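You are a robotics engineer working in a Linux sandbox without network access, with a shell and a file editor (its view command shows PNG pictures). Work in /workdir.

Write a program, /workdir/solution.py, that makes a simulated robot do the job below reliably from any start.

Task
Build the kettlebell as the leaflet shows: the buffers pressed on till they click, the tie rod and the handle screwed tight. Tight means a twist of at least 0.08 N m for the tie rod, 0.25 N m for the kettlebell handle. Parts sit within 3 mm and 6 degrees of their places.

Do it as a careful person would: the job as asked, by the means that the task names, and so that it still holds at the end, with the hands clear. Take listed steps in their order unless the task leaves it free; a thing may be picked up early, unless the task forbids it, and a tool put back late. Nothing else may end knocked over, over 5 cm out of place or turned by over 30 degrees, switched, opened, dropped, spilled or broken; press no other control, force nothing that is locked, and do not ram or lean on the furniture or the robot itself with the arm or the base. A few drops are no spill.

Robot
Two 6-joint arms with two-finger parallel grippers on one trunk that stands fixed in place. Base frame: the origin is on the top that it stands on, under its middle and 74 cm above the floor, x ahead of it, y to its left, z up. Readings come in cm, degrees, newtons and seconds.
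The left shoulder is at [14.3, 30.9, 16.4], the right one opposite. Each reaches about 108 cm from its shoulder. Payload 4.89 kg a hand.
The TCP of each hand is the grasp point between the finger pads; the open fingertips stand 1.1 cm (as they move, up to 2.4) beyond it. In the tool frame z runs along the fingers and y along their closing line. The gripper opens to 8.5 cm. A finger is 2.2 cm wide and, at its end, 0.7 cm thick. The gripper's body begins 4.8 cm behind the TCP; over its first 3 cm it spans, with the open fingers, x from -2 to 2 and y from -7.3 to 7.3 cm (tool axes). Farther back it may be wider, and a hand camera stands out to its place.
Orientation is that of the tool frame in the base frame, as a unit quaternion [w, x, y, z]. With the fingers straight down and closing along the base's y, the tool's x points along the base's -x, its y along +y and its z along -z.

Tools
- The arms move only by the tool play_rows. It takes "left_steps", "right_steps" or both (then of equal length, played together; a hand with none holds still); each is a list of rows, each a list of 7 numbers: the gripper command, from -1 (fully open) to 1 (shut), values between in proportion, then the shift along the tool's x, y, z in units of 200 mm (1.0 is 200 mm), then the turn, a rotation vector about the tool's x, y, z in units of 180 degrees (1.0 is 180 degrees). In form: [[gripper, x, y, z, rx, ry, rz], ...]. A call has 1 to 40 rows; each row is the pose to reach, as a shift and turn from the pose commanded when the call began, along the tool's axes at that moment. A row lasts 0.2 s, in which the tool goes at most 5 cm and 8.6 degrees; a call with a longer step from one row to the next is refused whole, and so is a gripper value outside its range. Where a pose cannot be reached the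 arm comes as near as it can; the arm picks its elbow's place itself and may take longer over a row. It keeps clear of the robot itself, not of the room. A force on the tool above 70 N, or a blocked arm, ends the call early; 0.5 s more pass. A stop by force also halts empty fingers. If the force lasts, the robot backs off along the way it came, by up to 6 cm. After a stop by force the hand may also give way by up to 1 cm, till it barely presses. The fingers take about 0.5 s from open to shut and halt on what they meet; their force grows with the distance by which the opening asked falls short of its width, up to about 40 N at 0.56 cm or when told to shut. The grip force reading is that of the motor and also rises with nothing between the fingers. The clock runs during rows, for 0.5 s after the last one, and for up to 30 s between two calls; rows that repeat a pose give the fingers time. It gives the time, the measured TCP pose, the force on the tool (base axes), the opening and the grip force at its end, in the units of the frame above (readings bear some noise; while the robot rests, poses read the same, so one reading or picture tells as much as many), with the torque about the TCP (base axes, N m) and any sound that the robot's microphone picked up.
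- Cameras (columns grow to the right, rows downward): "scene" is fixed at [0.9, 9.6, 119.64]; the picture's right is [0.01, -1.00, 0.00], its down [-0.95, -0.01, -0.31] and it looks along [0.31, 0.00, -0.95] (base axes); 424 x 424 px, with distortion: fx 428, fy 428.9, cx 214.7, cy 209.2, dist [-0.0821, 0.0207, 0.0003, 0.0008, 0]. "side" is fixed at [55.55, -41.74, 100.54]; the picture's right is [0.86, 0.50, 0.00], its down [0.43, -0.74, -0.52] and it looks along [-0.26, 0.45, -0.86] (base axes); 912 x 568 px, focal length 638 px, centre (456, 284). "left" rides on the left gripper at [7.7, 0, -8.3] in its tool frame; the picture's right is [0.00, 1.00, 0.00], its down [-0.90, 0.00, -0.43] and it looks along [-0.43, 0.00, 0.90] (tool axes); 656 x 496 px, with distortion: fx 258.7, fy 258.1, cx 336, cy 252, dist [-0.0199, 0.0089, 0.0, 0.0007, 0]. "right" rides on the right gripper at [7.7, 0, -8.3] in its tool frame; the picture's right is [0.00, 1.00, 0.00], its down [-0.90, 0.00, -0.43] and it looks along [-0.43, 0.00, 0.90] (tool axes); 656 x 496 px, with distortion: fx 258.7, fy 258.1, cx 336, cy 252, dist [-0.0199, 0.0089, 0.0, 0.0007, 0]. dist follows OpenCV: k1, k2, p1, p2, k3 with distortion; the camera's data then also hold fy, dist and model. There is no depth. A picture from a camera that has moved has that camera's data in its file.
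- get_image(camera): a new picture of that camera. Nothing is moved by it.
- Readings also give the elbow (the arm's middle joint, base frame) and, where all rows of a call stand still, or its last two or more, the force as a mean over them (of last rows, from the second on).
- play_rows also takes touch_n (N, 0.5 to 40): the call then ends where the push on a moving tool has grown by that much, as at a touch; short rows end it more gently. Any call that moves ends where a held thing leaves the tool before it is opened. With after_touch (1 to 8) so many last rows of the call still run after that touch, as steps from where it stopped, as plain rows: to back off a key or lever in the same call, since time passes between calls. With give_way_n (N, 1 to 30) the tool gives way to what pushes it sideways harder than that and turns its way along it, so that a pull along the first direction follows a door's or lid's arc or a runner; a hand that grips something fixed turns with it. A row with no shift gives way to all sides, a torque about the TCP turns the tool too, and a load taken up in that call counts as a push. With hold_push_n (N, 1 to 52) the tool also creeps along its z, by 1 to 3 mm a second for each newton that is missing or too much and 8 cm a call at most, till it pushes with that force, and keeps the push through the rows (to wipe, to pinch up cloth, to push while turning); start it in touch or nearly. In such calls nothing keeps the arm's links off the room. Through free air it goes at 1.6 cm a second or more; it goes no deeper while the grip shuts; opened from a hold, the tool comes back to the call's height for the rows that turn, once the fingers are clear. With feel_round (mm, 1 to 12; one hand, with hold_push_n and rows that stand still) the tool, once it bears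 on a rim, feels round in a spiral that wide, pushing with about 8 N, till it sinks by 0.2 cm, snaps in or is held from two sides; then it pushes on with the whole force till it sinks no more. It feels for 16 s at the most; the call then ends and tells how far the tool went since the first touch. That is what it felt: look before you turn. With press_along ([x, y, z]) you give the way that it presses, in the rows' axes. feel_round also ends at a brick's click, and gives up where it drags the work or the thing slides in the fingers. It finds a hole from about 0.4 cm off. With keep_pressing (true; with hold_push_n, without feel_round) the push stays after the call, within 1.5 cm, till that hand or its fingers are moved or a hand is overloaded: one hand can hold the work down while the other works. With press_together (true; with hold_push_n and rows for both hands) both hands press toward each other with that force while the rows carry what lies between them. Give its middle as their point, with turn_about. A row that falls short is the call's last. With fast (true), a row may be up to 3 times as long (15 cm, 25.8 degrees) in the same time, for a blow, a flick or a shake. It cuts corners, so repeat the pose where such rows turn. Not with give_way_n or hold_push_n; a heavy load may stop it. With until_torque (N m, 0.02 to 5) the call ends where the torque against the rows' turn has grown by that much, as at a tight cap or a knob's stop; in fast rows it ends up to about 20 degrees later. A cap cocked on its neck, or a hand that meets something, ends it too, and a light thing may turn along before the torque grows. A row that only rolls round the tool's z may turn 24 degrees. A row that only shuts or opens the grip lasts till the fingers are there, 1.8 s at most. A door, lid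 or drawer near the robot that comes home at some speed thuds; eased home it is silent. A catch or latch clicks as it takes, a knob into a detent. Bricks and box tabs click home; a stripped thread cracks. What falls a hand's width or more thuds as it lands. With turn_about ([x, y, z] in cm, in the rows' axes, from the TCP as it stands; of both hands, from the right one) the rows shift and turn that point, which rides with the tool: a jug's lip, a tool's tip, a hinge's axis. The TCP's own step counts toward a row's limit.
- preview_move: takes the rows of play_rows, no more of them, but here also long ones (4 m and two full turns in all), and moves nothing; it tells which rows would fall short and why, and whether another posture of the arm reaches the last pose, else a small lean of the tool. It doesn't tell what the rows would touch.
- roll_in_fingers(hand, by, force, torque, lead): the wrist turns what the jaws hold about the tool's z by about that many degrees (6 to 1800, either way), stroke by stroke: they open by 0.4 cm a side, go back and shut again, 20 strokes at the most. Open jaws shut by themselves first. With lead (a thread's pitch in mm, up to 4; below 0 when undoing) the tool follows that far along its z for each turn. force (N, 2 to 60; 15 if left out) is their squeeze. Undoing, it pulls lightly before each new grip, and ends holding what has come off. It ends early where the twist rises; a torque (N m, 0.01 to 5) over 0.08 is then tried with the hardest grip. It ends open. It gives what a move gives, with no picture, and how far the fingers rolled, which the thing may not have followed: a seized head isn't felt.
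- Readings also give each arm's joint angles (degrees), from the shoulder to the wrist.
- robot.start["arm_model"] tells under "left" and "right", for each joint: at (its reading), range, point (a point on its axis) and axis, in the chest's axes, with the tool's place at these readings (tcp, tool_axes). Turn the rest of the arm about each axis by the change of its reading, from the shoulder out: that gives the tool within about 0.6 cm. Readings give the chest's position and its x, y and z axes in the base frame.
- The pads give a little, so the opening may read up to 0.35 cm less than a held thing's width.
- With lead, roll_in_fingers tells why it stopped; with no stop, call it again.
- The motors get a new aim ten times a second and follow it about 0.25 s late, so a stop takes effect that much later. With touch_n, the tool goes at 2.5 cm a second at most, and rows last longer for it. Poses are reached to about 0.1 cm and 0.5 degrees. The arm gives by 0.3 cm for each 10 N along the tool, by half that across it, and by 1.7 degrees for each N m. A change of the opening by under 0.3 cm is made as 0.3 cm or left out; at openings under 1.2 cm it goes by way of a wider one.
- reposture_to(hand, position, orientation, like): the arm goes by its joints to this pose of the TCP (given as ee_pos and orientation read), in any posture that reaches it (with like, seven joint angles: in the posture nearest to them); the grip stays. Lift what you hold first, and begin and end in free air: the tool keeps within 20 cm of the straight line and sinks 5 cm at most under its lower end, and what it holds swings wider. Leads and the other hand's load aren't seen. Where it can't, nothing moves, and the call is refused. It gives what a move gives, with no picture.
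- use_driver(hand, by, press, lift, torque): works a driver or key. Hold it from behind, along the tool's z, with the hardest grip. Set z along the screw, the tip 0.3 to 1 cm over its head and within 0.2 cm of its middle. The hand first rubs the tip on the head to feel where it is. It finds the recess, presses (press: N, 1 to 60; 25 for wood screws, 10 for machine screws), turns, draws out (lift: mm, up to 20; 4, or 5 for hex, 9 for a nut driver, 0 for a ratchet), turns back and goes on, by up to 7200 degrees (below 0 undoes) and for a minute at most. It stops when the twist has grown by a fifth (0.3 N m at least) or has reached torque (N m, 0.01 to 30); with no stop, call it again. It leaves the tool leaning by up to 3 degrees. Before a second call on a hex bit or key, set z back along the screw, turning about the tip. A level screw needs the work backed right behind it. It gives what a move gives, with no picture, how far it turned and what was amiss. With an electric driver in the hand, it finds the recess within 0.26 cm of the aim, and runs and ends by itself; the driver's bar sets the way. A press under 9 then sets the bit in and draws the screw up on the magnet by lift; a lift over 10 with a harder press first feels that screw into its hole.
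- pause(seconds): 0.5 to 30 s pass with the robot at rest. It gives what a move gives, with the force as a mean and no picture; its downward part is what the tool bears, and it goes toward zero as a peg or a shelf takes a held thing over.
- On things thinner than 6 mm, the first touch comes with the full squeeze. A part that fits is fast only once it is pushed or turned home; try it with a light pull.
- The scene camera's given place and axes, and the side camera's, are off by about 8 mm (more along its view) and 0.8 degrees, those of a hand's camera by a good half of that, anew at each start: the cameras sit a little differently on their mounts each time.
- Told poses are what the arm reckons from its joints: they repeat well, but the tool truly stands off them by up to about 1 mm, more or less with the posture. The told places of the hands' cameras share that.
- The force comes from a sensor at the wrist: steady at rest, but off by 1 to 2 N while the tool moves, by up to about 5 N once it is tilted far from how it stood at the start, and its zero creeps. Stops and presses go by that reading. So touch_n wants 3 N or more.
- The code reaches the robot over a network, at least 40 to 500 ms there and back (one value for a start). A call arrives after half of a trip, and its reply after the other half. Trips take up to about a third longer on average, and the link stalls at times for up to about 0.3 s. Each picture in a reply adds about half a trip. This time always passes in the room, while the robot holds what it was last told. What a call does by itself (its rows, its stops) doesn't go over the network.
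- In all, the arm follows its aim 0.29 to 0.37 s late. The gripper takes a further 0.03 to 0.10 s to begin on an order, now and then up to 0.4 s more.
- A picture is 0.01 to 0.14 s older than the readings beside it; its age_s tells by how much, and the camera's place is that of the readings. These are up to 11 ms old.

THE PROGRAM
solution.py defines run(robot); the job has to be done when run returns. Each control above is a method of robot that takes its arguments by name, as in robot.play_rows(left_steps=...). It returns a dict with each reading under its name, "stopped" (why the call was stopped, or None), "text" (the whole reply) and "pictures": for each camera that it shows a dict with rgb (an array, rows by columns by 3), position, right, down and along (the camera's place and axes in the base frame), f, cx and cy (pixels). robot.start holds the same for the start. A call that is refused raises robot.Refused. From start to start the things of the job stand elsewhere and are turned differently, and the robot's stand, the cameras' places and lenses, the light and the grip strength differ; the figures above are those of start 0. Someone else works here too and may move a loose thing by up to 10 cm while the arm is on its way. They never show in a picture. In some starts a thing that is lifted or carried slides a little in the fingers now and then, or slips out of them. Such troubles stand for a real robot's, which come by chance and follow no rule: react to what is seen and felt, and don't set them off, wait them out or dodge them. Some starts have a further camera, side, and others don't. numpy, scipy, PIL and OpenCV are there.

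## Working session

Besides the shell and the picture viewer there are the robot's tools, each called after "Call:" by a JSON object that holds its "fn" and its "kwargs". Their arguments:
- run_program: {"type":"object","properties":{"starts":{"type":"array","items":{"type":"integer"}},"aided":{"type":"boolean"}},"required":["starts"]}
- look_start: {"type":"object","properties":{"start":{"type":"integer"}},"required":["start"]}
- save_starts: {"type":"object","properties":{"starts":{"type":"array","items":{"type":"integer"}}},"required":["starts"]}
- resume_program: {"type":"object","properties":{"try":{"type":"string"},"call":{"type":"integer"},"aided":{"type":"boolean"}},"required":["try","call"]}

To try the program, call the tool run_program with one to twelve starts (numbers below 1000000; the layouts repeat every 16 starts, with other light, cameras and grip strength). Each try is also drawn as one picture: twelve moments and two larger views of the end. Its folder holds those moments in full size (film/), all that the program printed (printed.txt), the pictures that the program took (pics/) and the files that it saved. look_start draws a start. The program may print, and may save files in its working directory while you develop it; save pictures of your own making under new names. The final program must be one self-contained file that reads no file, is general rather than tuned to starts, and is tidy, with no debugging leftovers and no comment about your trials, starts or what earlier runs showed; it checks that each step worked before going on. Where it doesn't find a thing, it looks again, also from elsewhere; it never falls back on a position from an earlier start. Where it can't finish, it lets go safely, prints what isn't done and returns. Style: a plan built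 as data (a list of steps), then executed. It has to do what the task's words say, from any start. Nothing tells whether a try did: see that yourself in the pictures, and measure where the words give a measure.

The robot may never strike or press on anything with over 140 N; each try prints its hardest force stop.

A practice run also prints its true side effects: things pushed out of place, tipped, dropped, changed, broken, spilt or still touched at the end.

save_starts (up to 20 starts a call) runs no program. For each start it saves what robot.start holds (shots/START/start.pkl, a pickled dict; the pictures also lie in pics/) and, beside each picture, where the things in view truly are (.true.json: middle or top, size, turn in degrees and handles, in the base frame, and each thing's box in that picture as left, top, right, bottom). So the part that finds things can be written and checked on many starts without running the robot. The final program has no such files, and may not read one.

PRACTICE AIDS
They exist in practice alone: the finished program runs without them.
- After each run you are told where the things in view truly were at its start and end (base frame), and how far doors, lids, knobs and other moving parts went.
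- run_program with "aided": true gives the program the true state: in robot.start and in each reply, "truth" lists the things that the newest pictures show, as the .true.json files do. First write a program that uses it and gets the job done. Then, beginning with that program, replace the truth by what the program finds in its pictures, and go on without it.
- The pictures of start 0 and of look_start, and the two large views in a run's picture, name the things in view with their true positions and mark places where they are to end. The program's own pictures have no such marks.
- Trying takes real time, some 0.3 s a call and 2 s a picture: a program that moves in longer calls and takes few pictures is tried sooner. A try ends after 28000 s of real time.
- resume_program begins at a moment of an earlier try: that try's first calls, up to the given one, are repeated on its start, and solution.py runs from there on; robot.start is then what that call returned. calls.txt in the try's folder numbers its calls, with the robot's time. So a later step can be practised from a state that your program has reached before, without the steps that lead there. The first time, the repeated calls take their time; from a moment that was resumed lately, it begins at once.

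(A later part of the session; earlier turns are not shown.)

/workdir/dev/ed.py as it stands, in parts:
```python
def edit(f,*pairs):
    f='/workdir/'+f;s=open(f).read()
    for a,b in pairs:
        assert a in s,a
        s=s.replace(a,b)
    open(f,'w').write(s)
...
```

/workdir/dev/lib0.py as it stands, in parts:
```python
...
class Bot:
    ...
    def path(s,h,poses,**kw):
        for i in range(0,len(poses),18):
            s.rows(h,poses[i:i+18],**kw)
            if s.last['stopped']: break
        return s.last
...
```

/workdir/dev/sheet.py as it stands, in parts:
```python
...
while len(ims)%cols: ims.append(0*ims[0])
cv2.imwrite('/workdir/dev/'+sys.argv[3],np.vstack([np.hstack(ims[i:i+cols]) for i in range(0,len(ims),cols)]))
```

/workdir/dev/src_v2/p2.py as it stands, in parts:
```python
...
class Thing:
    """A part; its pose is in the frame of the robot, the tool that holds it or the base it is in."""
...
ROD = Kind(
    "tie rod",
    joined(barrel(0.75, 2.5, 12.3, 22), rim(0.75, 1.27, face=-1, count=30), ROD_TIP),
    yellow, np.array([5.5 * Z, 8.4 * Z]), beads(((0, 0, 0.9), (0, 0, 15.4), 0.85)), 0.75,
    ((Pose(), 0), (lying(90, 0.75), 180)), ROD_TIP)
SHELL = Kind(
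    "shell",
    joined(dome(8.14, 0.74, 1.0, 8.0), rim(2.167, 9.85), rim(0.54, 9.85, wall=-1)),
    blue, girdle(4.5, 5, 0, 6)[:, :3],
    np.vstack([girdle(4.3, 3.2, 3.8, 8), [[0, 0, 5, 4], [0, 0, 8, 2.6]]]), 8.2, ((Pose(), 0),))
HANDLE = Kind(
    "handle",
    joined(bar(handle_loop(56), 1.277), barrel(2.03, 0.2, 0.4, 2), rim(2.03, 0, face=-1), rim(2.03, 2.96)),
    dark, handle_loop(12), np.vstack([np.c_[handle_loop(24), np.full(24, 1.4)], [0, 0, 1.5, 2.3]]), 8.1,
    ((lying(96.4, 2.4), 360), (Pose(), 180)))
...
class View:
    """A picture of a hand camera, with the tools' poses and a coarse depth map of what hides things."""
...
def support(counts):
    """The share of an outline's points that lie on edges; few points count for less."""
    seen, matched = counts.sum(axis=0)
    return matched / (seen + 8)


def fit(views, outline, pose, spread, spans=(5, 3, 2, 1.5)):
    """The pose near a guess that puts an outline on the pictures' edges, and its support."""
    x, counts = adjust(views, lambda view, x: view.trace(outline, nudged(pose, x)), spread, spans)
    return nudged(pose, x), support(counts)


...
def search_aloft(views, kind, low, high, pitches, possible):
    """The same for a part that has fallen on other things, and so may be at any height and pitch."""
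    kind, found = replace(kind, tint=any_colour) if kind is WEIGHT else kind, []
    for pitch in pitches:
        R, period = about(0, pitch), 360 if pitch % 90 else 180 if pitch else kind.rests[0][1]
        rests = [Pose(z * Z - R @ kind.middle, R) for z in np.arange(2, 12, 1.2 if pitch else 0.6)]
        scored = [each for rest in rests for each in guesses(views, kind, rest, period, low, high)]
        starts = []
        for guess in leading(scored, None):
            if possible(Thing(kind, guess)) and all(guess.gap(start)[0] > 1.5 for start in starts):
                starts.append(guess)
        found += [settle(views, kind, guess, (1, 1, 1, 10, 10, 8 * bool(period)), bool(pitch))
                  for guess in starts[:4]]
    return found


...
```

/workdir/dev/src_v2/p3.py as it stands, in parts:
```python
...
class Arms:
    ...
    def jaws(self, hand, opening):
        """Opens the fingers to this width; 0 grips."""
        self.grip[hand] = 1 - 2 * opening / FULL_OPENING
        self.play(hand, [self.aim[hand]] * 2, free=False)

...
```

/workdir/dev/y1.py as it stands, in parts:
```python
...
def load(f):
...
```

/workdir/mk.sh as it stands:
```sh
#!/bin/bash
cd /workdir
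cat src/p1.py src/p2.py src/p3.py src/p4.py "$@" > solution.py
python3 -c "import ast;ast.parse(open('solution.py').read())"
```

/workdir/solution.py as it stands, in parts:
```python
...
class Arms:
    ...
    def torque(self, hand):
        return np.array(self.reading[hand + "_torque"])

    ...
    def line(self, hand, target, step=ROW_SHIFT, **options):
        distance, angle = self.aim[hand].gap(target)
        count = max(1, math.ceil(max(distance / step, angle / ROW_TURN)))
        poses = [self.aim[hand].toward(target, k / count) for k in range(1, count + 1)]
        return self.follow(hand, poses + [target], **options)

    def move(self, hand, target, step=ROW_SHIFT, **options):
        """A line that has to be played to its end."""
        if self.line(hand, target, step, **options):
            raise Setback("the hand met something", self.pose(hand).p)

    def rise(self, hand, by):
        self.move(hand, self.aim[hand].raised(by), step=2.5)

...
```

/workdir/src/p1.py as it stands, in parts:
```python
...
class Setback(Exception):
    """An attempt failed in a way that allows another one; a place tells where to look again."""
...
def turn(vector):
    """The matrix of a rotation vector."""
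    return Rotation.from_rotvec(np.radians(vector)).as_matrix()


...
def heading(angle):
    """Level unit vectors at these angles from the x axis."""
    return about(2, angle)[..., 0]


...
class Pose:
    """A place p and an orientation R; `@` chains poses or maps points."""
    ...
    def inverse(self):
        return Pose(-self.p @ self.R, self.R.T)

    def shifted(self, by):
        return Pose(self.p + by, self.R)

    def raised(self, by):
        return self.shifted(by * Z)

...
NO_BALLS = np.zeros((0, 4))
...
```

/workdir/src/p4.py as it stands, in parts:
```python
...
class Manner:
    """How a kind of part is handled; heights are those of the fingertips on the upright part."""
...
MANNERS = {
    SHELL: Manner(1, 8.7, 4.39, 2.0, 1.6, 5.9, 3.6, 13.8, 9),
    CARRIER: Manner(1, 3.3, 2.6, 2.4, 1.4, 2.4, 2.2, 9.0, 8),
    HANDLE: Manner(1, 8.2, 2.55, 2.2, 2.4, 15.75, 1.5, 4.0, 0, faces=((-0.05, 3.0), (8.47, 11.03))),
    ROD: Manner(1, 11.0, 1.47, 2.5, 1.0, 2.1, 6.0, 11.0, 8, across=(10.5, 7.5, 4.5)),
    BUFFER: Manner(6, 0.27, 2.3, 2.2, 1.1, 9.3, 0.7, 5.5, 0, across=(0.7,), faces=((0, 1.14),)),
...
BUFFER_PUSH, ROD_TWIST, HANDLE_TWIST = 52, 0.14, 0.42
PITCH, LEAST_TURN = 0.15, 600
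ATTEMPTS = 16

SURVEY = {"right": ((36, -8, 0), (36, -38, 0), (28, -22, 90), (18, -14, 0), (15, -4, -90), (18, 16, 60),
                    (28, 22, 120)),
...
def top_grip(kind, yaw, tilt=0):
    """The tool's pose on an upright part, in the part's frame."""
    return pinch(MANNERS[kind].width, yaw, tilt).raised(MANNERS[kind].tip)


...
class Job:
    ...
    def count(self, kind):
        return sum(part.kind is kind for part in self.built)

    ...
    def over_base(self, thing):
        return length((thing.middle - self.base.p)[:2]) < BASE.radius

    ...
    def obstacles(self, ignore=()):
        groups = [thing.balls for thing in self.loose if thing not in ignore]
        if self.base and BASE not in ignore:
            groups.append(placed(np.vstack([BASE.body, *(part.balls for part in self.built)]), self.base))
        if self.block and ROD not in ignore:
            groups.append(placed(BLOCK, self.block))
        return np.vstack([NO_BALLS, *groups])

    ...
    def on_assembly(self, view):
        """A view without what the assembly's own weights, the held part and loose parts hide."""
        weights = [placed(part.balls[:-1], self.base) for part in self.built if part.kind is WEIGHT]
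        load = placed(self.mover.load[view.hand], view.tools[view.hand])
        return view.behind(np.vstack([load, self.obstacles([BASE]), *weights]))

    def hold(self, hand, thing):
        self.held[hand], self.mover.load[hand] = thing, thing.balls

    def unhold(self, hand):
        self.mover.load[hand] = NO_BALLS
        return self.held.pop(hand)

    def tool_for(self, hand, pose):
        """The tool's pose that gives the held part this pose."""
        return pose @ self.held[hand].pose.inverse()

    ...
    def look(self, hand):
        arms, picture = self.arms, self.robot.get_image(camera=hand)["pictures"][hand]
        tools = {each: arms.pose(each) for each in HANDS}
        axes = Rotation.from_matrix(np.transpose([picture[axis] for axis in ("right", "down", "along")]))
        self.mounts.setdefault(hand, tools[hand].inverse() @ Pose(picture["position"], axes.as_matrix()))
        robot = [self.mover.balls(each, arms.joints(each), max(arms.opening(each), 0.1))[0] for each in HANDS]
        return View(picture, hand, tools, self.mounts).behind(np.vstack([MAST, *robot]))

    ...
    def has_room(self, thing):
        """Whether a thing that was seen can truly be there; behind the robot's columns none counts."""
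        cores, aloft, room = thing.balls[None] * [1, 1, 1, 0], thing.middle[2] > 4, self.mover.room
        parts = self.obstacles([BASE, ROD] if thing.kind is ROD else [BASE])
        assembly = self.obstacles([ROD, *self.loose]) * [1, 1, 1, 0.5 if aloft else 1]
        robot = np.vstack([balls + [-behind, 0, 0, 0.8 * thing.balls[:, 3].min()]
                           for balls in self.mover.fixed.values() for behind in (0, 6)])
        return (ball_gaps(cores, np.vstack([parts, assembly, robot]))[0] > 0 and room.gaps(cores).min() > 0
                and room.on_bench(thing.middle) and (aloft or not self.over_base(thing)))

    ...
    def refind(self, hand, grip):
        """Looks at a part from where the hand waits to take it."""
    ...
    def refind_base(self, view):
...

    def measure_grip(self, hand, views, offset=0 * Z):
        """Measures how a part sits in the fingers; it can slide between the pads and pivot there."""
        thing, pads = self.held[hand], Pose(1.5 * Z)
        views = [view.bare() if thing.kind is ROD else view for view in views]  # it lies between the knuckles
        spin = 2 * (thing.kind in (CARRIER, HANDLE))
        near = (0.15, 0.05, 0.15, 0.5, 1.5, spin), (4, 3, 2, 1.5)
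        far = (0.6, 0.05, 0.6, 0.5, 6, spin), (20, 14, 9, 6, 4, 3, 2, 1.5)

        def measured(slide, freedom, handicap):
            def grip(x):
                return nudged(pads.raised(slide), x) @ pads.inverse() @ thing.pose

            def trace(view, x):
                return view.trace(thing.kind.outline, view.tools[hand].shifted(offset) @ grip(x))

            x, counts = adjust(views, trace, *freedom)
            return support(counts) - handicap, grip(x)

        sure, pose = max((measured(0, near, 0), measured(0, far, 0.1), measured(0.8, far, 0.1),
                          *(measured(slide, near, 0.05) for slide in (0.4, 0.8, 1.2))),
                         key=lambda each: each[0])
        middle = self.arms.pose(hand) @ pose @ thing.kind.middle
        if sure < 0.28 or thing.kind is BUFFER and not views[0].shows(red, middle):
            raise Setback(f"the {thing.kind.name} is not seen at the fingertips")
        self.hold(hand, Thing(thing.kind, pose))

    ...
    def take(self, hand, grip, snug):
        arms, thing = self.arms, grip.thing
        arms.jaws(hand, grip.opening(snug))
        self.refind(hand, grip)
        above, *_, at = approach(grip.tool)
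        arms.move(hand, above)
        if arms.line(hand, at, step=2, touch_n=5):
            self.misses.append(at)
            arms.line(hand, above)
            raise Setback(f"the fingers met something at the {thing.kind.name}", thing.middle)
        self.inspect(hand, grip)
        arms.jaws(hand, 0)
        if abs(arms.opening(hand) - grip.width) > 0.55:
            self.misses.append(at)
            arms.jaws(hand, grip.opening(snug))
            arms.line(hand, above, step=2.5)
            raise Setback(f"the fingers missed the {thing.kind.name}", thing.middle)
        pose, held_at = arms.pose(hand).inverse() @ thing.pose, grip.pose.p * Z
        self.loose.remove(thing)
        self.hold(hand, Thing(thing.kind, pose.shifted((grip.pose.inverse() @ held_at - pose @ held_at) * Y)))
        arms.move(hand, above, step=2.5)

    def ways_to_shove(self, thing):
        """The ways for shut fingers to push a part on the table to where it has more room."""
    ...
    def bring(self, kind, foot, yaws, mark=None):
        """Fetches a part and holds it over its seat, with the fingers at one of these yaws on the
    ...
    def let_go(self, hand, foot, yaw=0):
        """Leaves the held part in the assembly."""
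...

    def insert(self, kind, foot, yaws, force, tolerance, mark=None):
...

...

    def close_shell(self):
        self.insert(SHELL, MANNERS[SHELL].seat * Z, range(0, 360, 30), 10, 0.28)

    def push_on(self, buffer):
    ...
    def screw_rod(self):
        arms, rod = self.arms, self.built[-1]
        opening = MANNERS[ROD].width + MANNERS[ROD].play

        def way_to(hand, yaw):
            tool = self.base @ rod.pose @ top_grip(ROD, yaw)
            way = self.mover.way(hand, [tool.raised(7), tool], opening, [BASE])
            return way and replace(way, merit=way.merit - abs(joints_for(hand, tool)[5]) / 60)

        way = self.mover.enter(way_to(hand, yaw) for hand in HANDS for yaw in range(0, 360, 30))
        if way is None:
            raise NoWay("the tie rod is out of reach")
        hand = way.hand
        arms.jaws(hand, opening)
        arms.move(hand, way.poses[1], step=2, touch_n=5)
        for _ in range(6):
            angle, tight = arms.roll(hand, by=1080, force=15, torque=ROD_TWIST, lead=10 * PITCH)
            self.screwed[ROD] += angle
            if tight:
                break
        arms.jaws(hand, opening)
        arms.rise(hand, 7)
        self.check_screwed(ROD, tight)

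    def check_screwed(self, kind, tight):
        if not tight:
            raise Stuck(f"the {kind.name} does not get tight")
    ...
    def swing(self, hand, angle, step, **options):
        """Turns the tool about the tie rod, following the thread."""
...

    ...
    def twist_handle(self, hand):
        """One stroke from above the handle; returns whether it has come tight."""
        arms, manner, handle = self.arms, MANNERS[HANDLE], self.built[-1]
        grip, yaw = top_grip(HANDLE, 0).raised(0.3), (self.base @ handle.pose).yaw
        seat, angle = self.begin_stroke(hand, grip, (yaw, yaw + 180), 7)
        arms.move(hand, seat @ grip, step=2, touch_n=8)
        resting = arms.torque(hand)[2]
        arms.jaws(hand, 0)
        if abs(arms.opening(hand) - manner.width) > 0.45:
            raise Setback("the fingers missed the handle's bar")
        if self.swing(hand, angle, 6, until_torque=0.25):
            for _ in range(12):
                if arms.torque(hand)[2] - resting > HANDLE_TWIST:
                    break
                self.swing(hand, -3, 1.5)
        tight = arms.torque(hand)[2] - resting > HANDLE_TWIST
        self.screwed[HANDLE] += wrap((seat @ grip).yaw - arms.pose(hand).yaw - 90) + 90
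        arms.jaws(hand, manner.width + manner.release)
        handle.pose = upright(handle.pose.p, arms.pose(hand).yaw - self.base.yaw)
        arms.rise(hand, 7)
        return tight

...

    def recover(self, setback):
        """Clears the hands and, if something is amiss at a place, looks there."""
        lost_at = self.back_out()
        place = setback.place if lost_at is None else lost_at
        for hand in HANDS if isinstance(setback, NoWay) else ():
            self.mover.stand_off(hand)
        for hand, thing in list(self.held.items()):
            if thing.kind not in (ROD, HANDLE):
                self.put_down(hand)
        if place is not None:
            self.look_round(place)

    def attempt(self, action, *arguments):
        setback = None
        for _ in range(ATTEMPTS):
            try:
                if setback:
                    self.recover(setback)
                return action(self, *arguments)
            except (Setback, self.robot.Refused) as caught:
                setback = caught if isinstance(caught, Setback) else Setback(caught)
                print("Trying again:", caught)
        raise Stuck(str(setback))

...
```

```bash
cd /workdir && rm -rf dev/src_v3 && cp -r src dev/src_v3 && cat dev/ed.py && cat > dev/_e.py <<'E'
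import sys;sys.path.insert(0,'/workdir/dev')
from ed import edit
edit('src/p4.py',
('''PITCH, LEAST_TURN = 0.15, 600
''','''PITCH, LEAST_TURN = 0.15, 600
NEAR_BY = np.vstack([0 * Z, heading(np.array([0, 120, 240, 60, 180, 300])),
                     1.9 * heading(np.array([30, 150, 270, 90, 210, 330]))])
'''),
('''        assembly = self.obstacles([ROD, *self.loose]) * [1, 1, 1, 0.5 if aloft else 1]
''','''        assembly = self.obstacles([ROD, *self.loose]) * [1, 1, 1, 0.5 if aloft else 1]
        if thing.kind is SHELL and thing.pose.lean < 25 and thing.pose.p[2] > 5:
            assembly = NO_BALLS   # it is hollow, and may perch there
'''),
('''        sure, pose = max((measured(0, near, 0), measured(0, far, 0.1), measured(0.8, far, 0.1),
                          *(measured(slide, near, 0.05) for slide in (0.4, 0.8, 1.2))),
                         key=lambda each: each[0])
''','''        slid = 0
        if thing.kind is ROD and self.arms.opening(hand) < 1.2:   # it hangs by its thread
            slid = max(0, 14.6 - (thing.pose.inverse() @ pads).p[2])
        sure, pose = max((measured(slid, near, 0), measured(slid, far, 0.1), measured(slid + 0.8, far, 0.1),
                          *(measured(slid + slide, near, 0.05) for slide in (0.4, 0.8, 1.2))),
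                         key=lambda each: each[0])
'''),
('''        arms.move(hand, above, step=2.5)

    def ways_to_shove''','''        arms.move(hand, above, step=0.5 if self.over_base(thing) else 2.5)

    def ways_to_shove'''),
('''    def close_shell(self):
        self.insert(SHELL, MANNERS[SHELL].seat * Z, range(0, 360, 30), 10, 0.28)
''','''    def probe(self, hand, seats, high, low, force):
        """Lowers the held part from one height to another over these seats in turn, till it gets
        down without a touch; returns that seat."""
        arms = self.arms
        for seat in seats:
            above, below = (self.tool_for(hand, seat.raised(height)) for height in (high, low))
            arms.line(hand, above, step=0.4, free=False)
            if not arms.line(hand, below, step=0.2, touch_n=force, free=False):
                return seat
        arms.line(hand, above, step=0.4, free=False)
        raise Setback(f"the {self.held[hand].kind.name} does not go into its seat")

    def close_shell(self):
        """Held, the shell can wedge in the base. So it is left to sink home once its lip is in."""
        arms, manner, hole = self.arms, MANNERS[SHELL], Pose(9.85 * Z)
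        if self.count(SHELL):
            return
        hand, seat = self.bring(SHELL, manner.seat * Z, range(0, 360, 30))
        arms.move(hand, self.tool_for(hand, seat.raised(manner.entry + 0.6)), step=2, touch_n=8)
        self.measure_grip(hand, [self.look(hand)])
        seat = self.probe(hand, [seat.shifted(0.12 * each) for each in NEAR_BY], manner.entry, 1.2, 10)
        swung = [seat @ hole @ Pose(0 * Z, turn(0.5 * each)) @ hole.inverse() for each in NEAR_BY]
        self.probe(hand, swung, 1.2, 0.33, 4)
        self.let_go(hand, manner.seat * Z)
        arms.rise(hand, 5)
        seen, sure = fit([self.look(hand)], SHELL.outline, seat.raised(0.2), (0.1, 0.1, 0.3, 1, 1, 0))
        if sure < 0.4 or (seen @ hole).p[2] - (seat @ hole).p[2] > 0.27:
            self.built.pop()
            self.loose.append(Thing(SHELL, seen))
            raise Setback("the shell is not down on the base")
'''),
('''        if self.swing(hand, angle, 6, until_torque=0.25):
            for _ in range(12):
                if arms.torque(hand)[2] - resting > HANDLE_TWIST:
                    break
                self.swing(hand, -3, 1.5)
''','''        stalled = self.swing(hand, angle, 6, until_torque=0.25)
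        for _ in range(9 if stalled else 0):
            if arms.torque(hand)[2] - resting > HANDLE_TWIST:
                break
            self.swing(hand, -3, 1.5)
'''),
('''        arms.rise(hand, 7)
        return tight
''','''        arms.rise(hand, 7)
        if stalled and not tight:   # the whole kettlebell may have slid
            self.refind_base(self.on_assembly(self.look(hand)))
        return tight
'''),
('''    def recover(self, setback):
        """Clears the hands and, if something is amiss at a place, looks there."""
''','''    def recover(self, setback, afresh):
        """Clears the hands and, if something is amiss at a place, looks there. The tie rod and
        the handle are hard to put down; they stay in the hand unless they are to be taken afresh."""
'''),
('''            if thing.kind not in (ROD, HANDLE):
''','''            if afresh or thing.kind not in (ROD, HANDLE):
'''),
('''        for _ in range(ATTEMPTS):
            try:
                if setback:
                    self.recover(setback)
''','''        for failures in range(ATTEMPTS):
            try:
                if setback:
                    self.recover(setback, afresh=failures % 3 == 0)
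'''))
edit('src/p2.py',('np.arange(2, 12, 1.2 if pitch else 0.6)]','heights]'),
('''        rests = [Pose(z * Z - R @ kind.middle, R)''','''        heights = np.arange(2, 14.5 if kind is SHELL else 12, 1.2 if pitch else 0.6)
        rests = [Pose(z * Z - R @ kind.middle, R)'''))
E
python3 dev/_e.py && ./mk.sh && grep -n "def fingertip" -A6 src/p1.py && cat > dev/y2.py <<'E'
import sys,glob,json,pickle
sys.path.insert(0,'/workdir/dev')
from y1 import *
d0=pickle.load(open('/workdir/runs/033_start62/v60.pkl','rb'))
mounts={h:Pose(*m) for h,m in d0['state']['mounts'].items()}
class A:
    def __init__(s,t,w): s.t,s.w=t,w
    def pose(s,h): return s.t
    def opening(s,h): return s.w
# nominal mount from a logged picture
p=d0['pic'];h=d0['hand'];r=d0['read'];w,*xyz=r[h+'_orientation'];T=Pose(r[h+'_ee_pos'],Rotation.from_quat([*xyz,w]).as_matrix())
cam=lambda p:Pose(p['position'],Rotation.from_matrix(np.transpose([p[a] for a in('right','down','along')])).as_matrix())
nom=T.inverse()@cam(p)
import solution
adj=solution.adjust
def spy(*a):
    x,c=adj(*a);print('   ',x,round(support(c),2),c.sum(0));return x,c
solution.adjust=spy
for n,w in ((451,0.95),(451,1.47),(466,0.95),(498,0.95)):
    f=glob.glob(f'/workdir/runs/032_start62/pics/{n}_left.json')[0];pic=json.load(open(f));pic['rgb']=cv2.imread(f[:-5]+'.png')[:,:,::-1]
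    tool=cam(pic)@nom.inverse();v=View(pic,'left',{'left':tool},mounts)
    job=Job.__new__(Job);job.arms=A(tool,w);job.held={'left':Thing(ROD,top_grip(ROD,0).inverse())};job.hold=lambda h,t:job.held.__setitem__(h,t)
    try:
        job.measure_grip('left',[v]);g=job.held['left'].pose;print(n,w,g.inverse().p,180-g.lean,'was',top_grip(ROD,0).p)
    except Setback as e: print(n,e)
E
python3 dev/y2.py
```

```text
def edit(f,*pairs):
    f='/workdir/'+f;s=open(f).read()
    for a,b in pairs:
        assert a in s,a
        s=s.replace(a,b)
    open(f,'w').write(s)
def swap(f,a,b,new):
    f='/workdir/'+f;s=open(f).read();i=s.index(a);j=s.index(b,i);open(f,'w').write(s[:i]+new+s[j:])
193:def fingertip(opening):
194-    """How far the fingertips stand beyond the TCP."""
195-    return math.sqrt(5.715 ** 2 - (opening / 2 - 0.49) ** 2) - 3.29
196-
197-
198-# ---------------------------------------------------------------- collision model
199-
    [ 0.07 -0.02  0.01  0.43  1.41  0.  ] 0.53 [89 51]
    [ 0.1  -0.02  0.55  0.43  0.48  0.  ] 0.58 [89 56]
    [-0.02 -0.04  0.7   0.13 -0.29  0.  ] 0.62 [89 60]
    [ 0.04 -0.02 -0.01  0.46  1.05  0.  ] 0.52 [89 50]
    [-0.05 -0.02 -0.03  0.38  0.93  0.  ] 0.57 [89 55]
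    [ 0.08 -0.04  0.15  0.11 -0.57  0.  ] 0.61 [89 59]
451 0.95 [ 0.13  0.03 17.45] 0.5840704718350196 was [ 0.    0.   13.42]
    [-0.01 -0.01  0.07  0.38  0.2   0.  ] 0.38 [89 37]
    [-0.35 -0.03  1.22  0.24  6.22  0.  ] 0.43 [90 42]
    [-0.39 -0.03  0.46  0.23  6.39  0.  ] 0.43 [90 42]
    [ 0.08 -0.    0.06  0.42  0.86  0.  ] 0.42 [89 41]
    [-0.03 -0.01 -0.07  0.42  1.08  0.  ] 0.42 [89 41]
    [ 0.   -0.01 -0.02  0.46  0.05  0.  ] 0.43 [89 42]
451 1.47 [ 0.   -0.01 14.6 ] 0.4588887941819735 was [ 0.    0.   13.42]
    [-0.02  0.01 -0.02  0.05 -1.25  0.  ] 0.29 [89 28]
    [ 0.48 -0.1   0.24 -0.15 -1.33  0.  ] 0.22 [88 21]
    [-0.1  -0.    0.35  0.25  0.41  0.  ] 0.34 [89 33]
    [ 0.05 -0.02  0.04  0.31  0.71  0.  ] 0.24 [89 23]
    [ 0.06 -0.01  0.09  0.33 -0.05  0.  ] 0.32 [89 31]
    [ 0.01 -0.05  0.04 -0.12 -0.35  0.  ] 0.23 [88 22]
466 0.95 [ 0.07 -0.02 16.08] 1.2517024142914295 was [ 0.    0.   13.42]
    [-0.02  0.02 -0.04 -0.04 -0.28  0.  ] 0.22 [89 21]
    [ 0.03  0.03  0.45 -0.25 -3.63  0.  ] 0.25 [88 24]
    [-0.18  0.04 -0.05 -0.31 -3.06  0.  ] 0.24 [88 23]
    [-0.06  0.01 -0.03 -0.08 -0.67  0.  ] 0.22 [89 21]
    [-0.06  0.02 -0.02 -0.   -1.25  0.  ] 0.24 [89 23]
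    [-0.24  0.02 -0.12 -0.19 -0.82  0.  ] 0.24 [89 23]
498 the tie rod is not seen at the fingertips
```

```bash
cd /workdir && cat > dev/_e.py <<'E'
import sys;sys.path.insert(0,'/workdir/dev')
from ed import edit
edit('src/p4.py',('max(0, 14.6 - (thing','max(0, 15 - (thing'),('ROD: Manner(1, 11.0, 1.47, 2.5, 1.0, 2.1, 6.0, 11.0, 8','ROD: Manner(1, 11.0, 1.47, 2.5, 1.0, 2.1, 6.0, 13.0, 8'))
E
python3 dev/_e.py; cat > dev/x_f1.py <<'E'

_F = {"rod": 1, "shell": 0, "handle": 0}
_take0 = Job.take
def _take1(self, hand, grip, snug):
    if grip.thing.kind is ROD and _F["rod"] and grip.rank < 5:
        _F["rod"] = 0
        arms, thing = self.arms, grip.thing
        arms.jaws(hand, 4); self.refind(hand, grip)
        arms.move(hand, grip.tool.raised(11)); arms.move(hand, grip.tool.raised(3.8), step=2); arms.jaws(hand, 0)
        self.loose.remove(thing); self.hold(hand, Thing(ROD, grip.pose.inverse()))
        arms.move(hand, grip.tool.raised(15), step=2.5)
    else: _take0(self, hand, grip, snug)
Job.take = _take1
_probe0 = Job.probe
def _probe1(self, hand, seats, high, low, force):
    if low < 1 and _F["shell"] == 0:
        _F["shell"] = 1
        self.arms.line(hand, self.tool_for(hand, seats[8].raised(1.2)), free=False)
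        self.arms.line(hand, self.tool_for(hand, seats[8].raised(0.8)), step=0.2, touch_n=4, free=False)
        return seats[8]
    if low > 1 and _F["shell"] == 1:
        _F["shell"] = 2
        s = seats[0].shifted(np.array([0.6, 0, 0]))
        self.arms.line(hand, self.tool_for(hand, s.raised(3.6)), free=False)
        self.arms.line(hand, self.tool_for(hand, s.raised(2.6)), step=0.2, touch_n=4, free=False)
        self.arms.jaws(hand, 6); self.arms.rise(hand, 7); self.unhold(hand)
        raise Setback("injected drop", self.base.p)
    return _probe0(self, hand, seats, high, low, force)
Job.probe = _probe1
_watch0 = Job.watch
def _watch1(self, *a):
    _F["handle"] += 1
    if _F["handle"] <= 3: raise Setback("injected")
    return _watch0(self, *a)
Job.watch = _watch1
E
cat > dev/short.sh <<'E'
grep -vE "adjust|settle|LOOK|^ *#[0-9]+ t[0-9]+ . [0-9]+r  " /workdir/runs/$1*/log.txt | cut -c1-${2:-170}
E
python3 dev/resume.py 033_start69 insert_rod x_f1.py
```

```text
try 033_start69 call 403 ===== insert_rod () call 403
```

Call:
{"fn": "resume_program", "kwargs": {"try": "033_start69", "call": 403}}

```text
start 69: the program ran to its end; ended at 1261 s after 190 calls; force stops 0; side effects: none; picture: runs/041_start69/film.png
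truly, at the start (base frame, cm): kettlebell base middle [34.8, -2.5, 3.3], turned -2.0 degrees; weight carrier middle [38.3, 18.0, 2.8], turned 16.0 degrees; steel weight middle [52.5, 32.8, 3.8], turned 100.0 degrees; steel weight middle [17.5, 6.4, 3.8], turned 102.0 degrees; steel weight middle [46.2, 49.1, 3.8], turned -21.0 degrees; steel weight middle [38.9, 43.7, 3.8], turned 102.0 degrees; steel weight middle [34.3, 35.2, 3.8], turned 171.0 degrees; steel weight middle [23.0, -22.0, 3.8], turned -112.0 degrees; top shell middle [41.5, -25.0, 5.0], turned -90.0 degrees; rubber buffer middle [15.6, 26.3, 0.6], turned 89.0 degrees; rubber buffer middle [5.5, 8.2, 0.6], turned 7.0 degrees; rubber buffer middle [22.4, -1.2, 0.6], turned 103.0 degrees; rubber buffer middle [15.6, -25.0, 0.6], turned -134.0 degrees; rubber buffer middle [19.2, -9.2, 0.6], turned 112.0 degrees; rubber buffer middle [23.4, -34.7, 0.6], turned -79.0 degrees; tie rod middle [30.5, -13.5, 8.2], turned -90.0 degrees
truly, at the end (base frame, cm): kettlebell base middle [34.8, -2.5, 3.3], turned -2.0 degrees; weight carrier middle [34.8, -2.5, 5.2], turned -2.0 degrees; steel weight middle [36.9, 1.0, 6.2], turned -18.0 degrees; steel weight middle [32.9, 1.1, 6.2], turned 131.0 degrees; steel weight middle [36.7, -6.1, 6.2], turned -69.0 degrees; steel weight middle [32.6, -5.9, 6.2], turned 70.0 degrees; steel weight middle [30.7, -2.4, 6.2], turned 80.0 degrees; steel weight middle [38.9, -2.6, 6.2], turned -23.0 degrees; top shell middle [34.8, -2.6, 10.9], turned -92.0 degrees; rubber buffer middle [32.9, 1.1, 9.9], turned 102.0 degrees; rubber buffer middle [36.7, -6.1, 9.9], turned 18.0 degrees; rubber buffer middle [32.6, -5.9, 9.9], turned 44.0 degrees; rubber buffer middle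 [36.9, 1.0, 9.9], turned -179.0 degrees; rubber buffer middle [38.9, -2.6, 9.9], turned -174.0 degrees; rubber buffer middle [30.7, -2.4, 9.9], turned -70.0 degrees; tie rod middle [34.8, -2.5, 9.2], turned -102.0 degrees
Trying again: the tie rod does not go into its seat
Trying again: injected
Trying again: injected
Trying again: injected
The kettlebell is built.
calls 190 cpu 11
```

```bash
cd /workdir && bash dev/short.sh 041 | grep -v "touch_n': 8\|until_torque\|TEXT" | head -190
```

```text
===== insert_rod () call 0
> bring tie rod [0.  0.  2.1] range(0, 360, 30) f
  > refind right tie rod<[ 30.54 -13.5    0.  ] yaw 0.0 lean 0.0> rank 0
    =  tie rod<[ 30.52 -13.48   0.  ] yaw 0.0 lean 0.0> (0.1s)
  > refind_base v2
    =  <[34.84 -2.52  0.  ] yaw -1.7 lean 0.0> (0.0s)
  > measure_grip right [v2]
    =  tie rod<[ 0.04  0.01 17.34] yaw -165.0 lean 179.7> (0.1s)
  = [right, <[34.82 -2.48  2.1 ] yaw -16.7 lean 0.0>]  (0.4s)
> lower right <[34.82 -2.48  2.1 ] yaw -16.7 lean 0.0> 5 0.50
  > measure_grip right [v3]
    =  tie rod<[ 0.11 -0.01 17.35] yaw -165.0 lean 179.4> (0.1s)
  #16 t731 R 20r {'touch_n': 5} [34.76 -2.49 23.9 ] y-1.9 l0.5 w0.91 F[ 0.2  0.  -2.2] T[0.   0.04 0.01] stopped in row 8 (right hand): the force on the tool changed by a
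  #17 t749 R 2r {'hold_push_n': 9, 'feel_round': 4} [34.81 -2.59 23.77] y-1.9 l0.8 w0.91 F[0.6 0.2 6.6] T[-0.08 -0.1   0.  ]  
  > measure_grip right [v4]
    =  tie rod<[ 0.58  0.09 17.19] yaw -165.0 lean 177.8> (0.1s)
  #21 t754 R 20r {'touch_n': 5} [34.73 -2.48 23.75] y-1.5 l2.2 w0.91 F[-0.5 -0.2 -1.9] T[ 0.11 -0.09  0.01] stopped in row 8 (right hand): the force on the tool changed b
  #22 t771 R 2r {'hold_push_n': 9, 'feel_round': 4} [34.74 -2.55 23.65] y-2.1 l2.3 w0.91 F[0.6 0.1 6.1] T[-0.08  0.07 -0.01]  
  > measure_grip right [v5]
    =  tie rod<[ 1.02  0.13 17.07] yaw -165.0 lean 176.1> (0.1s)
  #26 t775 R 20r {'touch_n': 5} [34.66 -2.46 24.82] y-1.7 l3.8 w0.91 F[-0.1  0.1 -1.7] T[-0.02  0.02  0.  ] stopped in row 5 (right hand): the force on the tool changed b
  #27 t793 R 2r {'hold_push_n': 9, 'feel_round': 4} [34.72 -2.56 24.72] y-1.8 l4.1 w0.91 F[-1.3 -0.1  5.8] T[-0.02  0.06  0.  ]  
  ! Setback the tie rod does not go into its seat
> recover the tie rod does not go into its seat
> bring tie rod [0.  0.  2.1] range(0, 360, 30) f
  > refind_base v6
    =  <[34.87 -2.51  0.  ] yaw -1.8 lean 0.0> (0.0s)
  > measure_grip right [v6]
    =  tie rod<[ 0.32 -0.03 17.03] yaw -165.0 lean 178.5> (0.1s)
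  = [right, <[34.86 -2.5   2.1 ] yaw -16.8 lean 0.0>]  (0.2s)
> lower right <[34.86 -2.5   2.1 ] yaw -16.8 lean 0.0> 5 0.50
  > measure_grip right [v7]
    =  tie rod<[ 0.39 -0.05 17.  ] yaw -165.0 lean 178.3> (0.1s)
  #39 t812 R 20r {'touch_n': 5} [34.82 -2.5  18.88] y-1.7 l1.9 w0.91 F[ 0.3  0.2 -2.5] T[-0.03 -0.05  0.01] stopped in row 20 (right hand): the force on the tool changed 
  =  height -0.22 (0.1s)
> let_go right [0.  0.  2.1]
===== screw_rod () call 41
#45 t822 R 5r {'touch_n': 5} [34.91 -2.53 15.54] y28.4 l0.2 w3.95 F[ 0.4 -0.1 -0.1] T[0.02 0.06 0.02]  
#46 t884 R 0r {'hand': 'right', 'by': 1080, 'force': 15, 'torque': 0.14, 'lead': 1.5} [34.83 -2.54 15.19] y-111.8 l1.0 w2.28 F[0.4 0.1 0. ] T[-0.01  0.06 -0.01]  
#47 t943 R 0r {'hand': 'right', 'by': 1080, 'force': 15, 'torque': 0.14, 'lead': 1.5} [34.88 -2.46 14.82] y-111.5 l1.0 w2.28 F[-0.1  0.2  0.2] T[-0.03 -0.01  0.  ]  
#48 t975 R 0r {'hand': 'right', 'by': 1080, 'force': 15, 'torque': 0.14, 'lead': 1.5} [34.88 -2.52 14.7 ] y29.0 l1.3 w2.28 F[ 0.2 -0.6  0.2] T[0.09 0.03 0.01] the twist a
===== close_shell () call 50
> bring shell [0.  0.  5.9] range(0, 360, 30)
  > take right shell<[ 41.48 -25.06   0.  ] yaw 0.0 lean 0.0> rank 0 False
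    > refind right shell<[ 41.48 -25.06   0.  ] yaw 0.0 lean 0.0> rank 0
      =  shell<[ 41.48 -25.03   0.  ] yaw 0.0 lean 0.0> (0.1s)
    #56 t989 R 7r {'touch_n': 5} [ 41.51 -25.01  10.87] y-0.2 l0.3 w6.4 F[ 0.3 -0.1  0.3] T[0.01 0.04 0.  ]  
    > inspect right shell<[ 41.48 -25.03   0.  ] yaw 0.0 lean 0.0> rank 0
  > refind_base v10
    =  <[34.88 -2.49  0.  ] yaw -1.7 lean 0.0> (0.0s)
  > measure_grip right [v10]
    =  shell<[ 0.01  0.01 10.81] yaw 179.8 lean 179.7> (0.1s)
  = [right, <[34.88 -2.49  5.9 ] yaw -1.4 lean 0.0>]  (0.5s)
> measure_grip right [v11]
  =  shell<[ 0.    0.01 10.81] yaw 179.8 lean 179.7> (0.1s)
#67 t1007 R 13r {'touch_n': 10} [34.86 -2.51 17.9 ] y-1.8 l0.2 w4.41 F[ 0.2 -0.5 -4.6] T[0.07 0.05 0.01]  
#69 t1010 R 3r {'touch_n': 4} [34.85 -2.54 17.56] y-1.8 l0.5 w4.41 F[ 0.2 -0.1 -3.9] T[ 0.02  0.03 -0.01]  
> let_go right [0.  0.  5.9]
===== start_handle () call 72
> take right handle<[ 41.41 -39.3    2.4 ] yaw -32.6 lean 96.4> rank 165 False
  > refind right handle<[ 41.41 -39.3    2.4 ] yaw -32.6 lean 96.4> rank 165
    =  handle<[ 41.43 -39.25   2.4 ] yaw -32.6 lean 96.4> (0.0s)
  #78 t1024 R 7r {'touch_n': 5} [ 40.54 -40.58   3.13] y-32.6 l6.3 w5.24 F[ 0.6 -0.3 -0.4] T[0.05 0.07 0.03]  
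  > inspect right handle<[ 41.43 -39.25   2.4 ] yaw -32.6 lean 96.4> rank 165
> hand_over right
  > measure_grip right [v15, v16]
    =  handle<[-0.05  1.5   0.83] yaw -179.9 lean 89.4> (0.2s)
  #90 t1046 L 6r {'touch_n': 5} [ 38.01 -22.63  21.48] y-179.7 l45.2 w5.0 F[1.6 0.8 1.1] T[-0.03  0.18 -0.17]  
  = left  (0.8s)
> refind_base v17
  =  <[34.88 -2.59  0.  ] yaw -1.7 lean 0.0> (0.0s)
> recover injected
> refind_base v18
  =  <[34.87 -2.57  0.  ] yaw -1.7 lean 0.0> (0.0s)
> recover injected
> refind_base v19
  =  <[34.88 -2.56  0.  ] yaw -1.7 lean 0.0> (0.0s)
> recover injected
  > put_down left
    #114 t1087 L 9r {'touch_n': 4} [41.97 18.   10.67] y-30.0 l0.4 w2.56 F[ 0.2 -0.1 -3.8] T[0.01 0.02 0.02] stopped in row 9 (left hand): the force on the tool changed b
    =   (4.9s)
  =   (4.9s)
> take left handle<[42. 18.  0.] yaw -30.0 lean 0.0> rank 0 False
  > refind left handle<[42. 18.  0.] yaw -30.0 lean 0.0> rank 0
    =  handle<[41.84 17.94  0.  ] yaw -30.0 lean 0.0> (0.1s)
  #122 t1099 L 7r {'touch_n': 5} [41.82 17.94 10.54] y-30.0 l0.3 w4.81 F[0.4 0.1 0. ] T[-0.03  0.05  0.01]  
  > inspect left handle<[41.84 17.94  0.  ] yaw -30.0 lean 0.0> rank 0
> refind_base v22
  =  <[34.82 -2.6   0.  ] yaw -1.7 lean 0.0> (0.0s)
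> watch right [34.82 -2.6  21.  ] 53.79
  = [v23, v24]  (0.1s)
> measure_grip left [v23, v24] [0.02 0.04 0.02]
  =  handle<[-0.11 -0.03 10.5 ] yaw -179.8 lean 179.8> (0.2s)
#135 t1118 L 9r {'touch_n': 5} [34.8  -2.5  26.81] y-36.1 l0.4 w2.56 F[ 1.2  0.4 -4.8] T[-0.07  0.07  0.  ] stopped in row 8 (left hand): the force on the tool changed by
#136 t1125 L 30r {'hold_push_n': 5} [34.89 -2.58 26.75] y149.0 l0.3 w2.56 F[-0.4  4.4 -0.3] T[ 0.16 -0.05  0.05]  
> let_go left [ 0.    0.   15.75] -29.29
===== tighten_handle () call 138
===== withdraw () call 188
```

```bash
cd /workdir && cat > dev/x_f2.py <<'E'

_F = {"n": 0, "stage": "cock"}
_probe0 = Job.probe
_pop = []
def _probe1(self, hand, seats, high, low, force):
    arms = self.arms
    if low < 1 and _F["n"] == 0:
        _F["n"] = 1
        hole = Pose(9.85 * Z)
        s = seats[0] @ hole @ Pose(0 * Z, turn(np.array([1.6, 0, 0]))) @ hole.inverse()
        arms.line(hand, self.tool_for(hand, s.raised(1.3)), free=False)
        arms.line(hand, self.tool_for(hand, s.raised(0.5)), step=0.2, touch_n=3.5, free=False)
        return s
    if low > 1 and _F["n"] == 1:
        _F["n"] = 2
        s = seats[0].shifted(np.array([0.6, 0, 0]))
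        arms.line(hand, self.tool_for(hand, s.raised(3.6)), free=False)
        arms.line(hand, self.tool_for(hand, s.raised(2.4)), step=0.2, touch_n=4, free=False)
        arms.jaws(hand, 6); arms.rise(hand, 7); self.unhold(hand)
        raise Setback("injected drop", self.base.p)
    return _probe0(self, hand, seats, high, low, force)
Job.probe = _probe1
PLAN = PLAN[:1]
E
python3 dev/resume.py 033_start69 close_shell x_f2.py
```

```text
try 033_start69 call 431 ===== close_shell () call 431
```

Call:
{"fn": "resume_program", "kwargs": {"try": "033_start69", "call": 431}}

```text
start 69: the program ran to its end; ended at 1508 s after 349 calls; force stops 0; side effects: none; picture: runs/042_start69/film.png
truly, at the start (base frame, cm): kettlebell base middle [34.8, -2.5, 3.3], turned -2.0 degrees; weight carrier middle [38.3, 18.0, 2.8], turned 16.0 degrees; steel weight middle [52.5, 32.8, 3.8], turned 100.0 degrees; steel weight middle [17.5, 6.4, 3.8], turned 102.0 degrees; steel weight middle [46.2, 49.1, 3.8], turned -21.0 degrees; steel weight middle [38.9, 43.7, 3.8], turned 102.0 degrees; steel weight middle [34.3, 35.2, 3.8], turned 171.0 degrees; steel weight middle [23.0, -22.0, 3.8], turned -112.0 degrees; top shell middle [41.5, -25.0, 5.0], turned -90.0 degrees; rubber buffer middle [15.6, 26.3, 0.6], turned 89.0 degrees; rubber buffer middle [5.5, 8.2, 0.6], turned 7.0 degrees; rubber buffer middle [22.4, -1.2, 0.6], turned 103.0 degrees; rubber buffer middle [15.6, -25.0, 0.6], turned -134.0 degrees; rubber buffer middle [19.2, -9.2, 0.6], turned 112.0 degrees; rubber buffer middle [23.4, -34.7, 0.6], turned -79.0 degrees; tie rod middle [30.5, -13.5, 8.2], turned -90.0 degrees
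truly, at the end (base frame, cm): kettlebell base middle [34.9, -2.5, 3.3], turned -2.0 degrees; weight carrier middle [34.9, -2.5, 5.2], turned -2.0 degrees; steel weight middle [37.0, 1.0, 6.2], turned -18.0 degrees; steel weight middle [32.9, 1.1, 6.2], turned 131.0 degrees; steel weight middle [36.8, -6.1, 6.2], turned -68.0 degrees; steel weight middle [32.7, -6.0, 6.2], turned 71.0 degrees; steel weight middle [30.8, -2.4, 6.2], turned 80.0 degrees; steel weight middle [38.9, -2.6, 6.2], turned -23.0 degrees; top shell middle [34.8, -2.5, 10.9], turned -139.0 degrees; rubber buffer middle [32.9, 1.1, 9.9], turned 103.0 degrees; rubber buffer middle [36.8, -6.1, 9.9], turned 19.0 degrees; rubber buffer middle [32.7, -6.0, 9.9], turned 44.0 degrees; rubber buffer middle [37.0, 1.0, 9.9], turned -178.0 degrees; rubber buffer middle [38.9, -2.6, 9.9], turned -174.0 degrees; rubber buffer middle [30.8, -2.4, 9.9], turned -69.0 degrees; tie rod middle [34.9, -2.5, 9.2], turned -106.0 degrees
Trying again: the shell is not down on the base
Trying again: injected drop
Trying again: the part slipped out of the fingers
Trying again: the fingers missed the shell
Trying again: the fingers missed the shell
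Trying again: the fingers met something at the shell
Trying again: the fingers missed the shell
Trying again: the fingers missed the shell
Trying again: the fingers missed the shell
Trying again: the fingers missed the shell
Trying again: the shell does not go into its seat
Trying again: there is no place to put the shell down
The kettlebell is built.
calls 349 cpu 67
```

```bash
cd /workdir && bash dev/short.sh 042 200 | grep -v "touch_n': 8\|until_torque\|TEXT" | head -90
```

```text
===== close_shell () call 0
> bring shell [0.  0.  5.9] range(0, 360, 30)
  > take right shell<[ 41.48 -25.06   0.  ] yaw 0.0 lean 0.0> rank 0 False
    > refind right shell<[ 41.48 -25.06   0.  ] yaw 0.0 lean 0.0> rank 0
      =  shell<[ 41.51 -25.01   0.  ] yaw 0.0 lean 0.0> (0.1s)
    #6 t915 R 7r {'touch_n': 5} [ 41.48 -24.98  10.88] y-0.2 l0.2 w6.4 F[-0.1  0.1 -0.2] T[-0.02  0.    0.02]  
    > inspect right shell<[ 41.51 -25.01   0.  ] yaw 0.0 lean 0.0> rank 0
  > refind_base v3
    =  <[34.8  -2.49  0.  ] yaw -1.7 lean 0.0> (0.0s)
  > measure_grip right [v3]
    =  shell<[-0.01  0.02 10.81] yaw 179.7 lean 179.8> (0.1s)
  = [right, <[34.8  -2.49  5.9 ] yaw -1.3 lean 0.0>]  (0.5s)
> measure_grip right [v4]
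  =  shell<[-0.01  0.02 10.81] yaw 179.7 lean 179.9> (0.1s)
#18 t934 R 14r {'touch_n': 10} [34.78 -2.49 17.92] y-1.9 l0.2 w4.41 F[ 0.2  0.2 -4.5] T[-0.03  0.04  0.01]  
#20 t937 R 5r {'touch_n': 3.5} [34.83 -2.53 17.3 ] y-1.8 l1.7 w4.41 F[ 1.1 -1.  -2.4] T[0.04 0.09 0.03]  
> let_go right [0.  0.  5.9]
> recover the shell is not down on the base
> bring shell [0.  0.  5.9] range(0, 360, 30)
  > take right shell<[34.8  -2.25  6.43] yaw -1.3 lean 1.9> rank 0 False
    > refind right shell<[34.8  -2.25  6.43] yaw -1.3 lean 1.9> rank 0
      =  shell<[34.81 -2.25  6.43] yaw -1.3 lean 1.9> (0.1s)
    #30 t950 R 7r {'touch_n': 5} [34.86 -2.64 17.27] y-1.3 l1.7 w6.48 F[ 0.4 -0.4  0.4] T[0.05 0.07 0.01]  
    > inspect right shell<[34.81 -2.25  6.43] yaw -1.3 lean 1.9> rank 0
  > refind_base v8
    =  <[34.88 -2.5   0.  ] yaw -1.7 lean 0.0> (0.0s)
  > measure_grip right [v8]
    =  shell<[ 0.03  0.09 10.87] yaw -179.9 lean 179.5> (0.1s)
  = [right, <[34.88 -2.5   5.9 ] yaw -1.7 lean 0.0>]  (0.4s)
> measure_grip right [v9]
  =  shell<[ 0.03  0.09 10.87] yaw -179.9 lean 179.5> (0.1s)
#42 t970 R 7r {'touch_n': 4} [35.46 -2.54 19.71] y-1.7 l0.5 w4.41 F[ 0.7 -0.4 -4.2] T[0.05 0.08 0.  ] stopped in row 6 (right hand): the force on the tool changed by as muc 
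> recover injected drop
  > look_round [34.88 -2.5   0.  ]
    > looks_at [34.88 -2.5   0.  ]
      = [v10, v11, v12]  (0.3s)
    search base 
    > scan [v10, v11, v12] [ 20.88 -16.5 ] [48.88 11.5 ]
      search shell [36.8 -1.1]0.31 [33.5 -0.9]0.27 [31.8 -8.8]0.22 [36.3 -4. ]0.27
      =  missing [shell] (0.1s)
    > scan [v10, v11, v12] [  8.88 -28.5 ] [60.88 23.5 ]
      search shell [36.8 -1.1]0.31 [33.5 -0.9]0.27 [31.8 -8.8]0.22 [36.3 -4. ]0.27
      =  missing [shell] (0.1s)
    > looks_at [34.88 -2.5   0.  ]
      = [v13, v14, v15]  (0.3s)
    > scan_aloft [v13, v14, v15] [ 24.88 -12.5 ] [44.88  7.5 ]
      aloft shell [34.  -2.5 13.9]l2:0.74 [33.9 -3.  12.1]l1:0.33 [34.4 -2.1 10.5]l0:0.30 [35.2 -5.5  4.6]l1:0.28
      =  missing [] (0.5s)
> bring shell [0.  0.  5.9] range(0, 360, 30)
  > take left shell<[33.81 -2.51  8.85] yaw -0.0 lean 1.7> rank 0 False
    > refind left shell<[33.81 -2.51  8.85] yaw -0.0 lean 1.7> rank 0
      =  shell<[33.85 -2.5   8.85] yaw -0.0 lean 1.7> (0.1s)
    #67 t1012 L 7r {'touch_n': 5} [34.2  -2.4  19.74] y180.0 l1.9 w6.4 F[0.5 0.5 0.6] T[-0.09  0.1   0.01]  
    > inspect left shell<[33.85 -2.5   8.85] yaw -0.0 lean 1.7> rank 0
    ! Setback the part slipped out of the fingers
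  ! Setback the part slipped out of the fingers
> recover the part slipped out of the fingers
  > look_round [34.22 -2.48 21.19]
    > looks_at [34.22 -2.48 21.19]
      = [v18, v19, v20]  (0.3s)
    search base 
    > scan [v18, v19, v20] [ 20.22 -16.48] [48.22 11.52]
      search shell [37.3 -1.4]0.25 [34.1 -4.9]0.30 [35.2 -0.1]0.22 [36.3 -3.9]0.29 [33.2 -0.9]0.30
      =  missing [shell] (0.1s)
    > scan [v18, v19, v20] [  8.22 -28.48] [60.22 23.52]
      search shell [37.3 -1.4]0.25 [34.1 -4.9]0.30 [35.2 -0.1]0.22 [36.3 -3.9]0.29 [33.2 -0.9]0.30
      =  missing [shell] (0.1s)
    > looks_at [34.88 -2.5   0.  ]
      = [v21, v22, v23]  (0.3s)
    > scan_aloft [v21, v22, v23] [ 24.88 -12.5 ] [44.88  7.5 ]
      aloft shell [34.5 -2.9 13.8]l1:0.67 [34.6 -3.  12.1]l1:0.30 [32.3 -0.1  7. ]l1:0.28 [38.3 -4.   6.6]l1:0.27
      =  missing [] (0.5s)
> bring shell [0.  0.  5.9] range(0, 360, 30)
  > take right shell<[34.43 -2.84  8.77] yaw 0.0 lean 1.2> rank 0 False
    > refind right shell<[34.43 -2.84  8.77] yaw 0.0 lean 1.2> rank 0
      =  shell<[34.4  -2.87  8.77] yaw 0.0 lean 1.2> (0.1s)
    #96 t1056 R 7r {'touch_n': 5} [34.55 -3.03 19.64] y45.0 l1.0 w6.44 F[ 0.3 -0.1  0. ] T[0.03 0.05 0.  ]  
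    > inspect right shell<[34.4  -2.87  8.77] yaw 0.0 lean 1.2> rank 0
    ! Setback the fingers missed the shell
  ! Setback the fingers missed the shell
> recover the fingers missed the shell
  > look_round [34.45 -2.93 13.77]
    > looks_at [34.45 -2.93 13.77]
      = [v26, v27, v28]  (0.3s)
    search base 
    > scan [v26, v27, v28] [ 20.45 -16.93] [48.45 11.07]
      search shell [30.8 -0.3]0.25 [33.7 -0.4]0.31 [35.3 -4.4]0.29
      =  missing [shell] (0.1s)
    > scan [v26, v27, v28] [  8.45 -28.93] [60.45 23.07]
      search shell [30.8 -0.3]0.25 [33.7 -0.4]0.31 [35.3 -4.4]0.29
```

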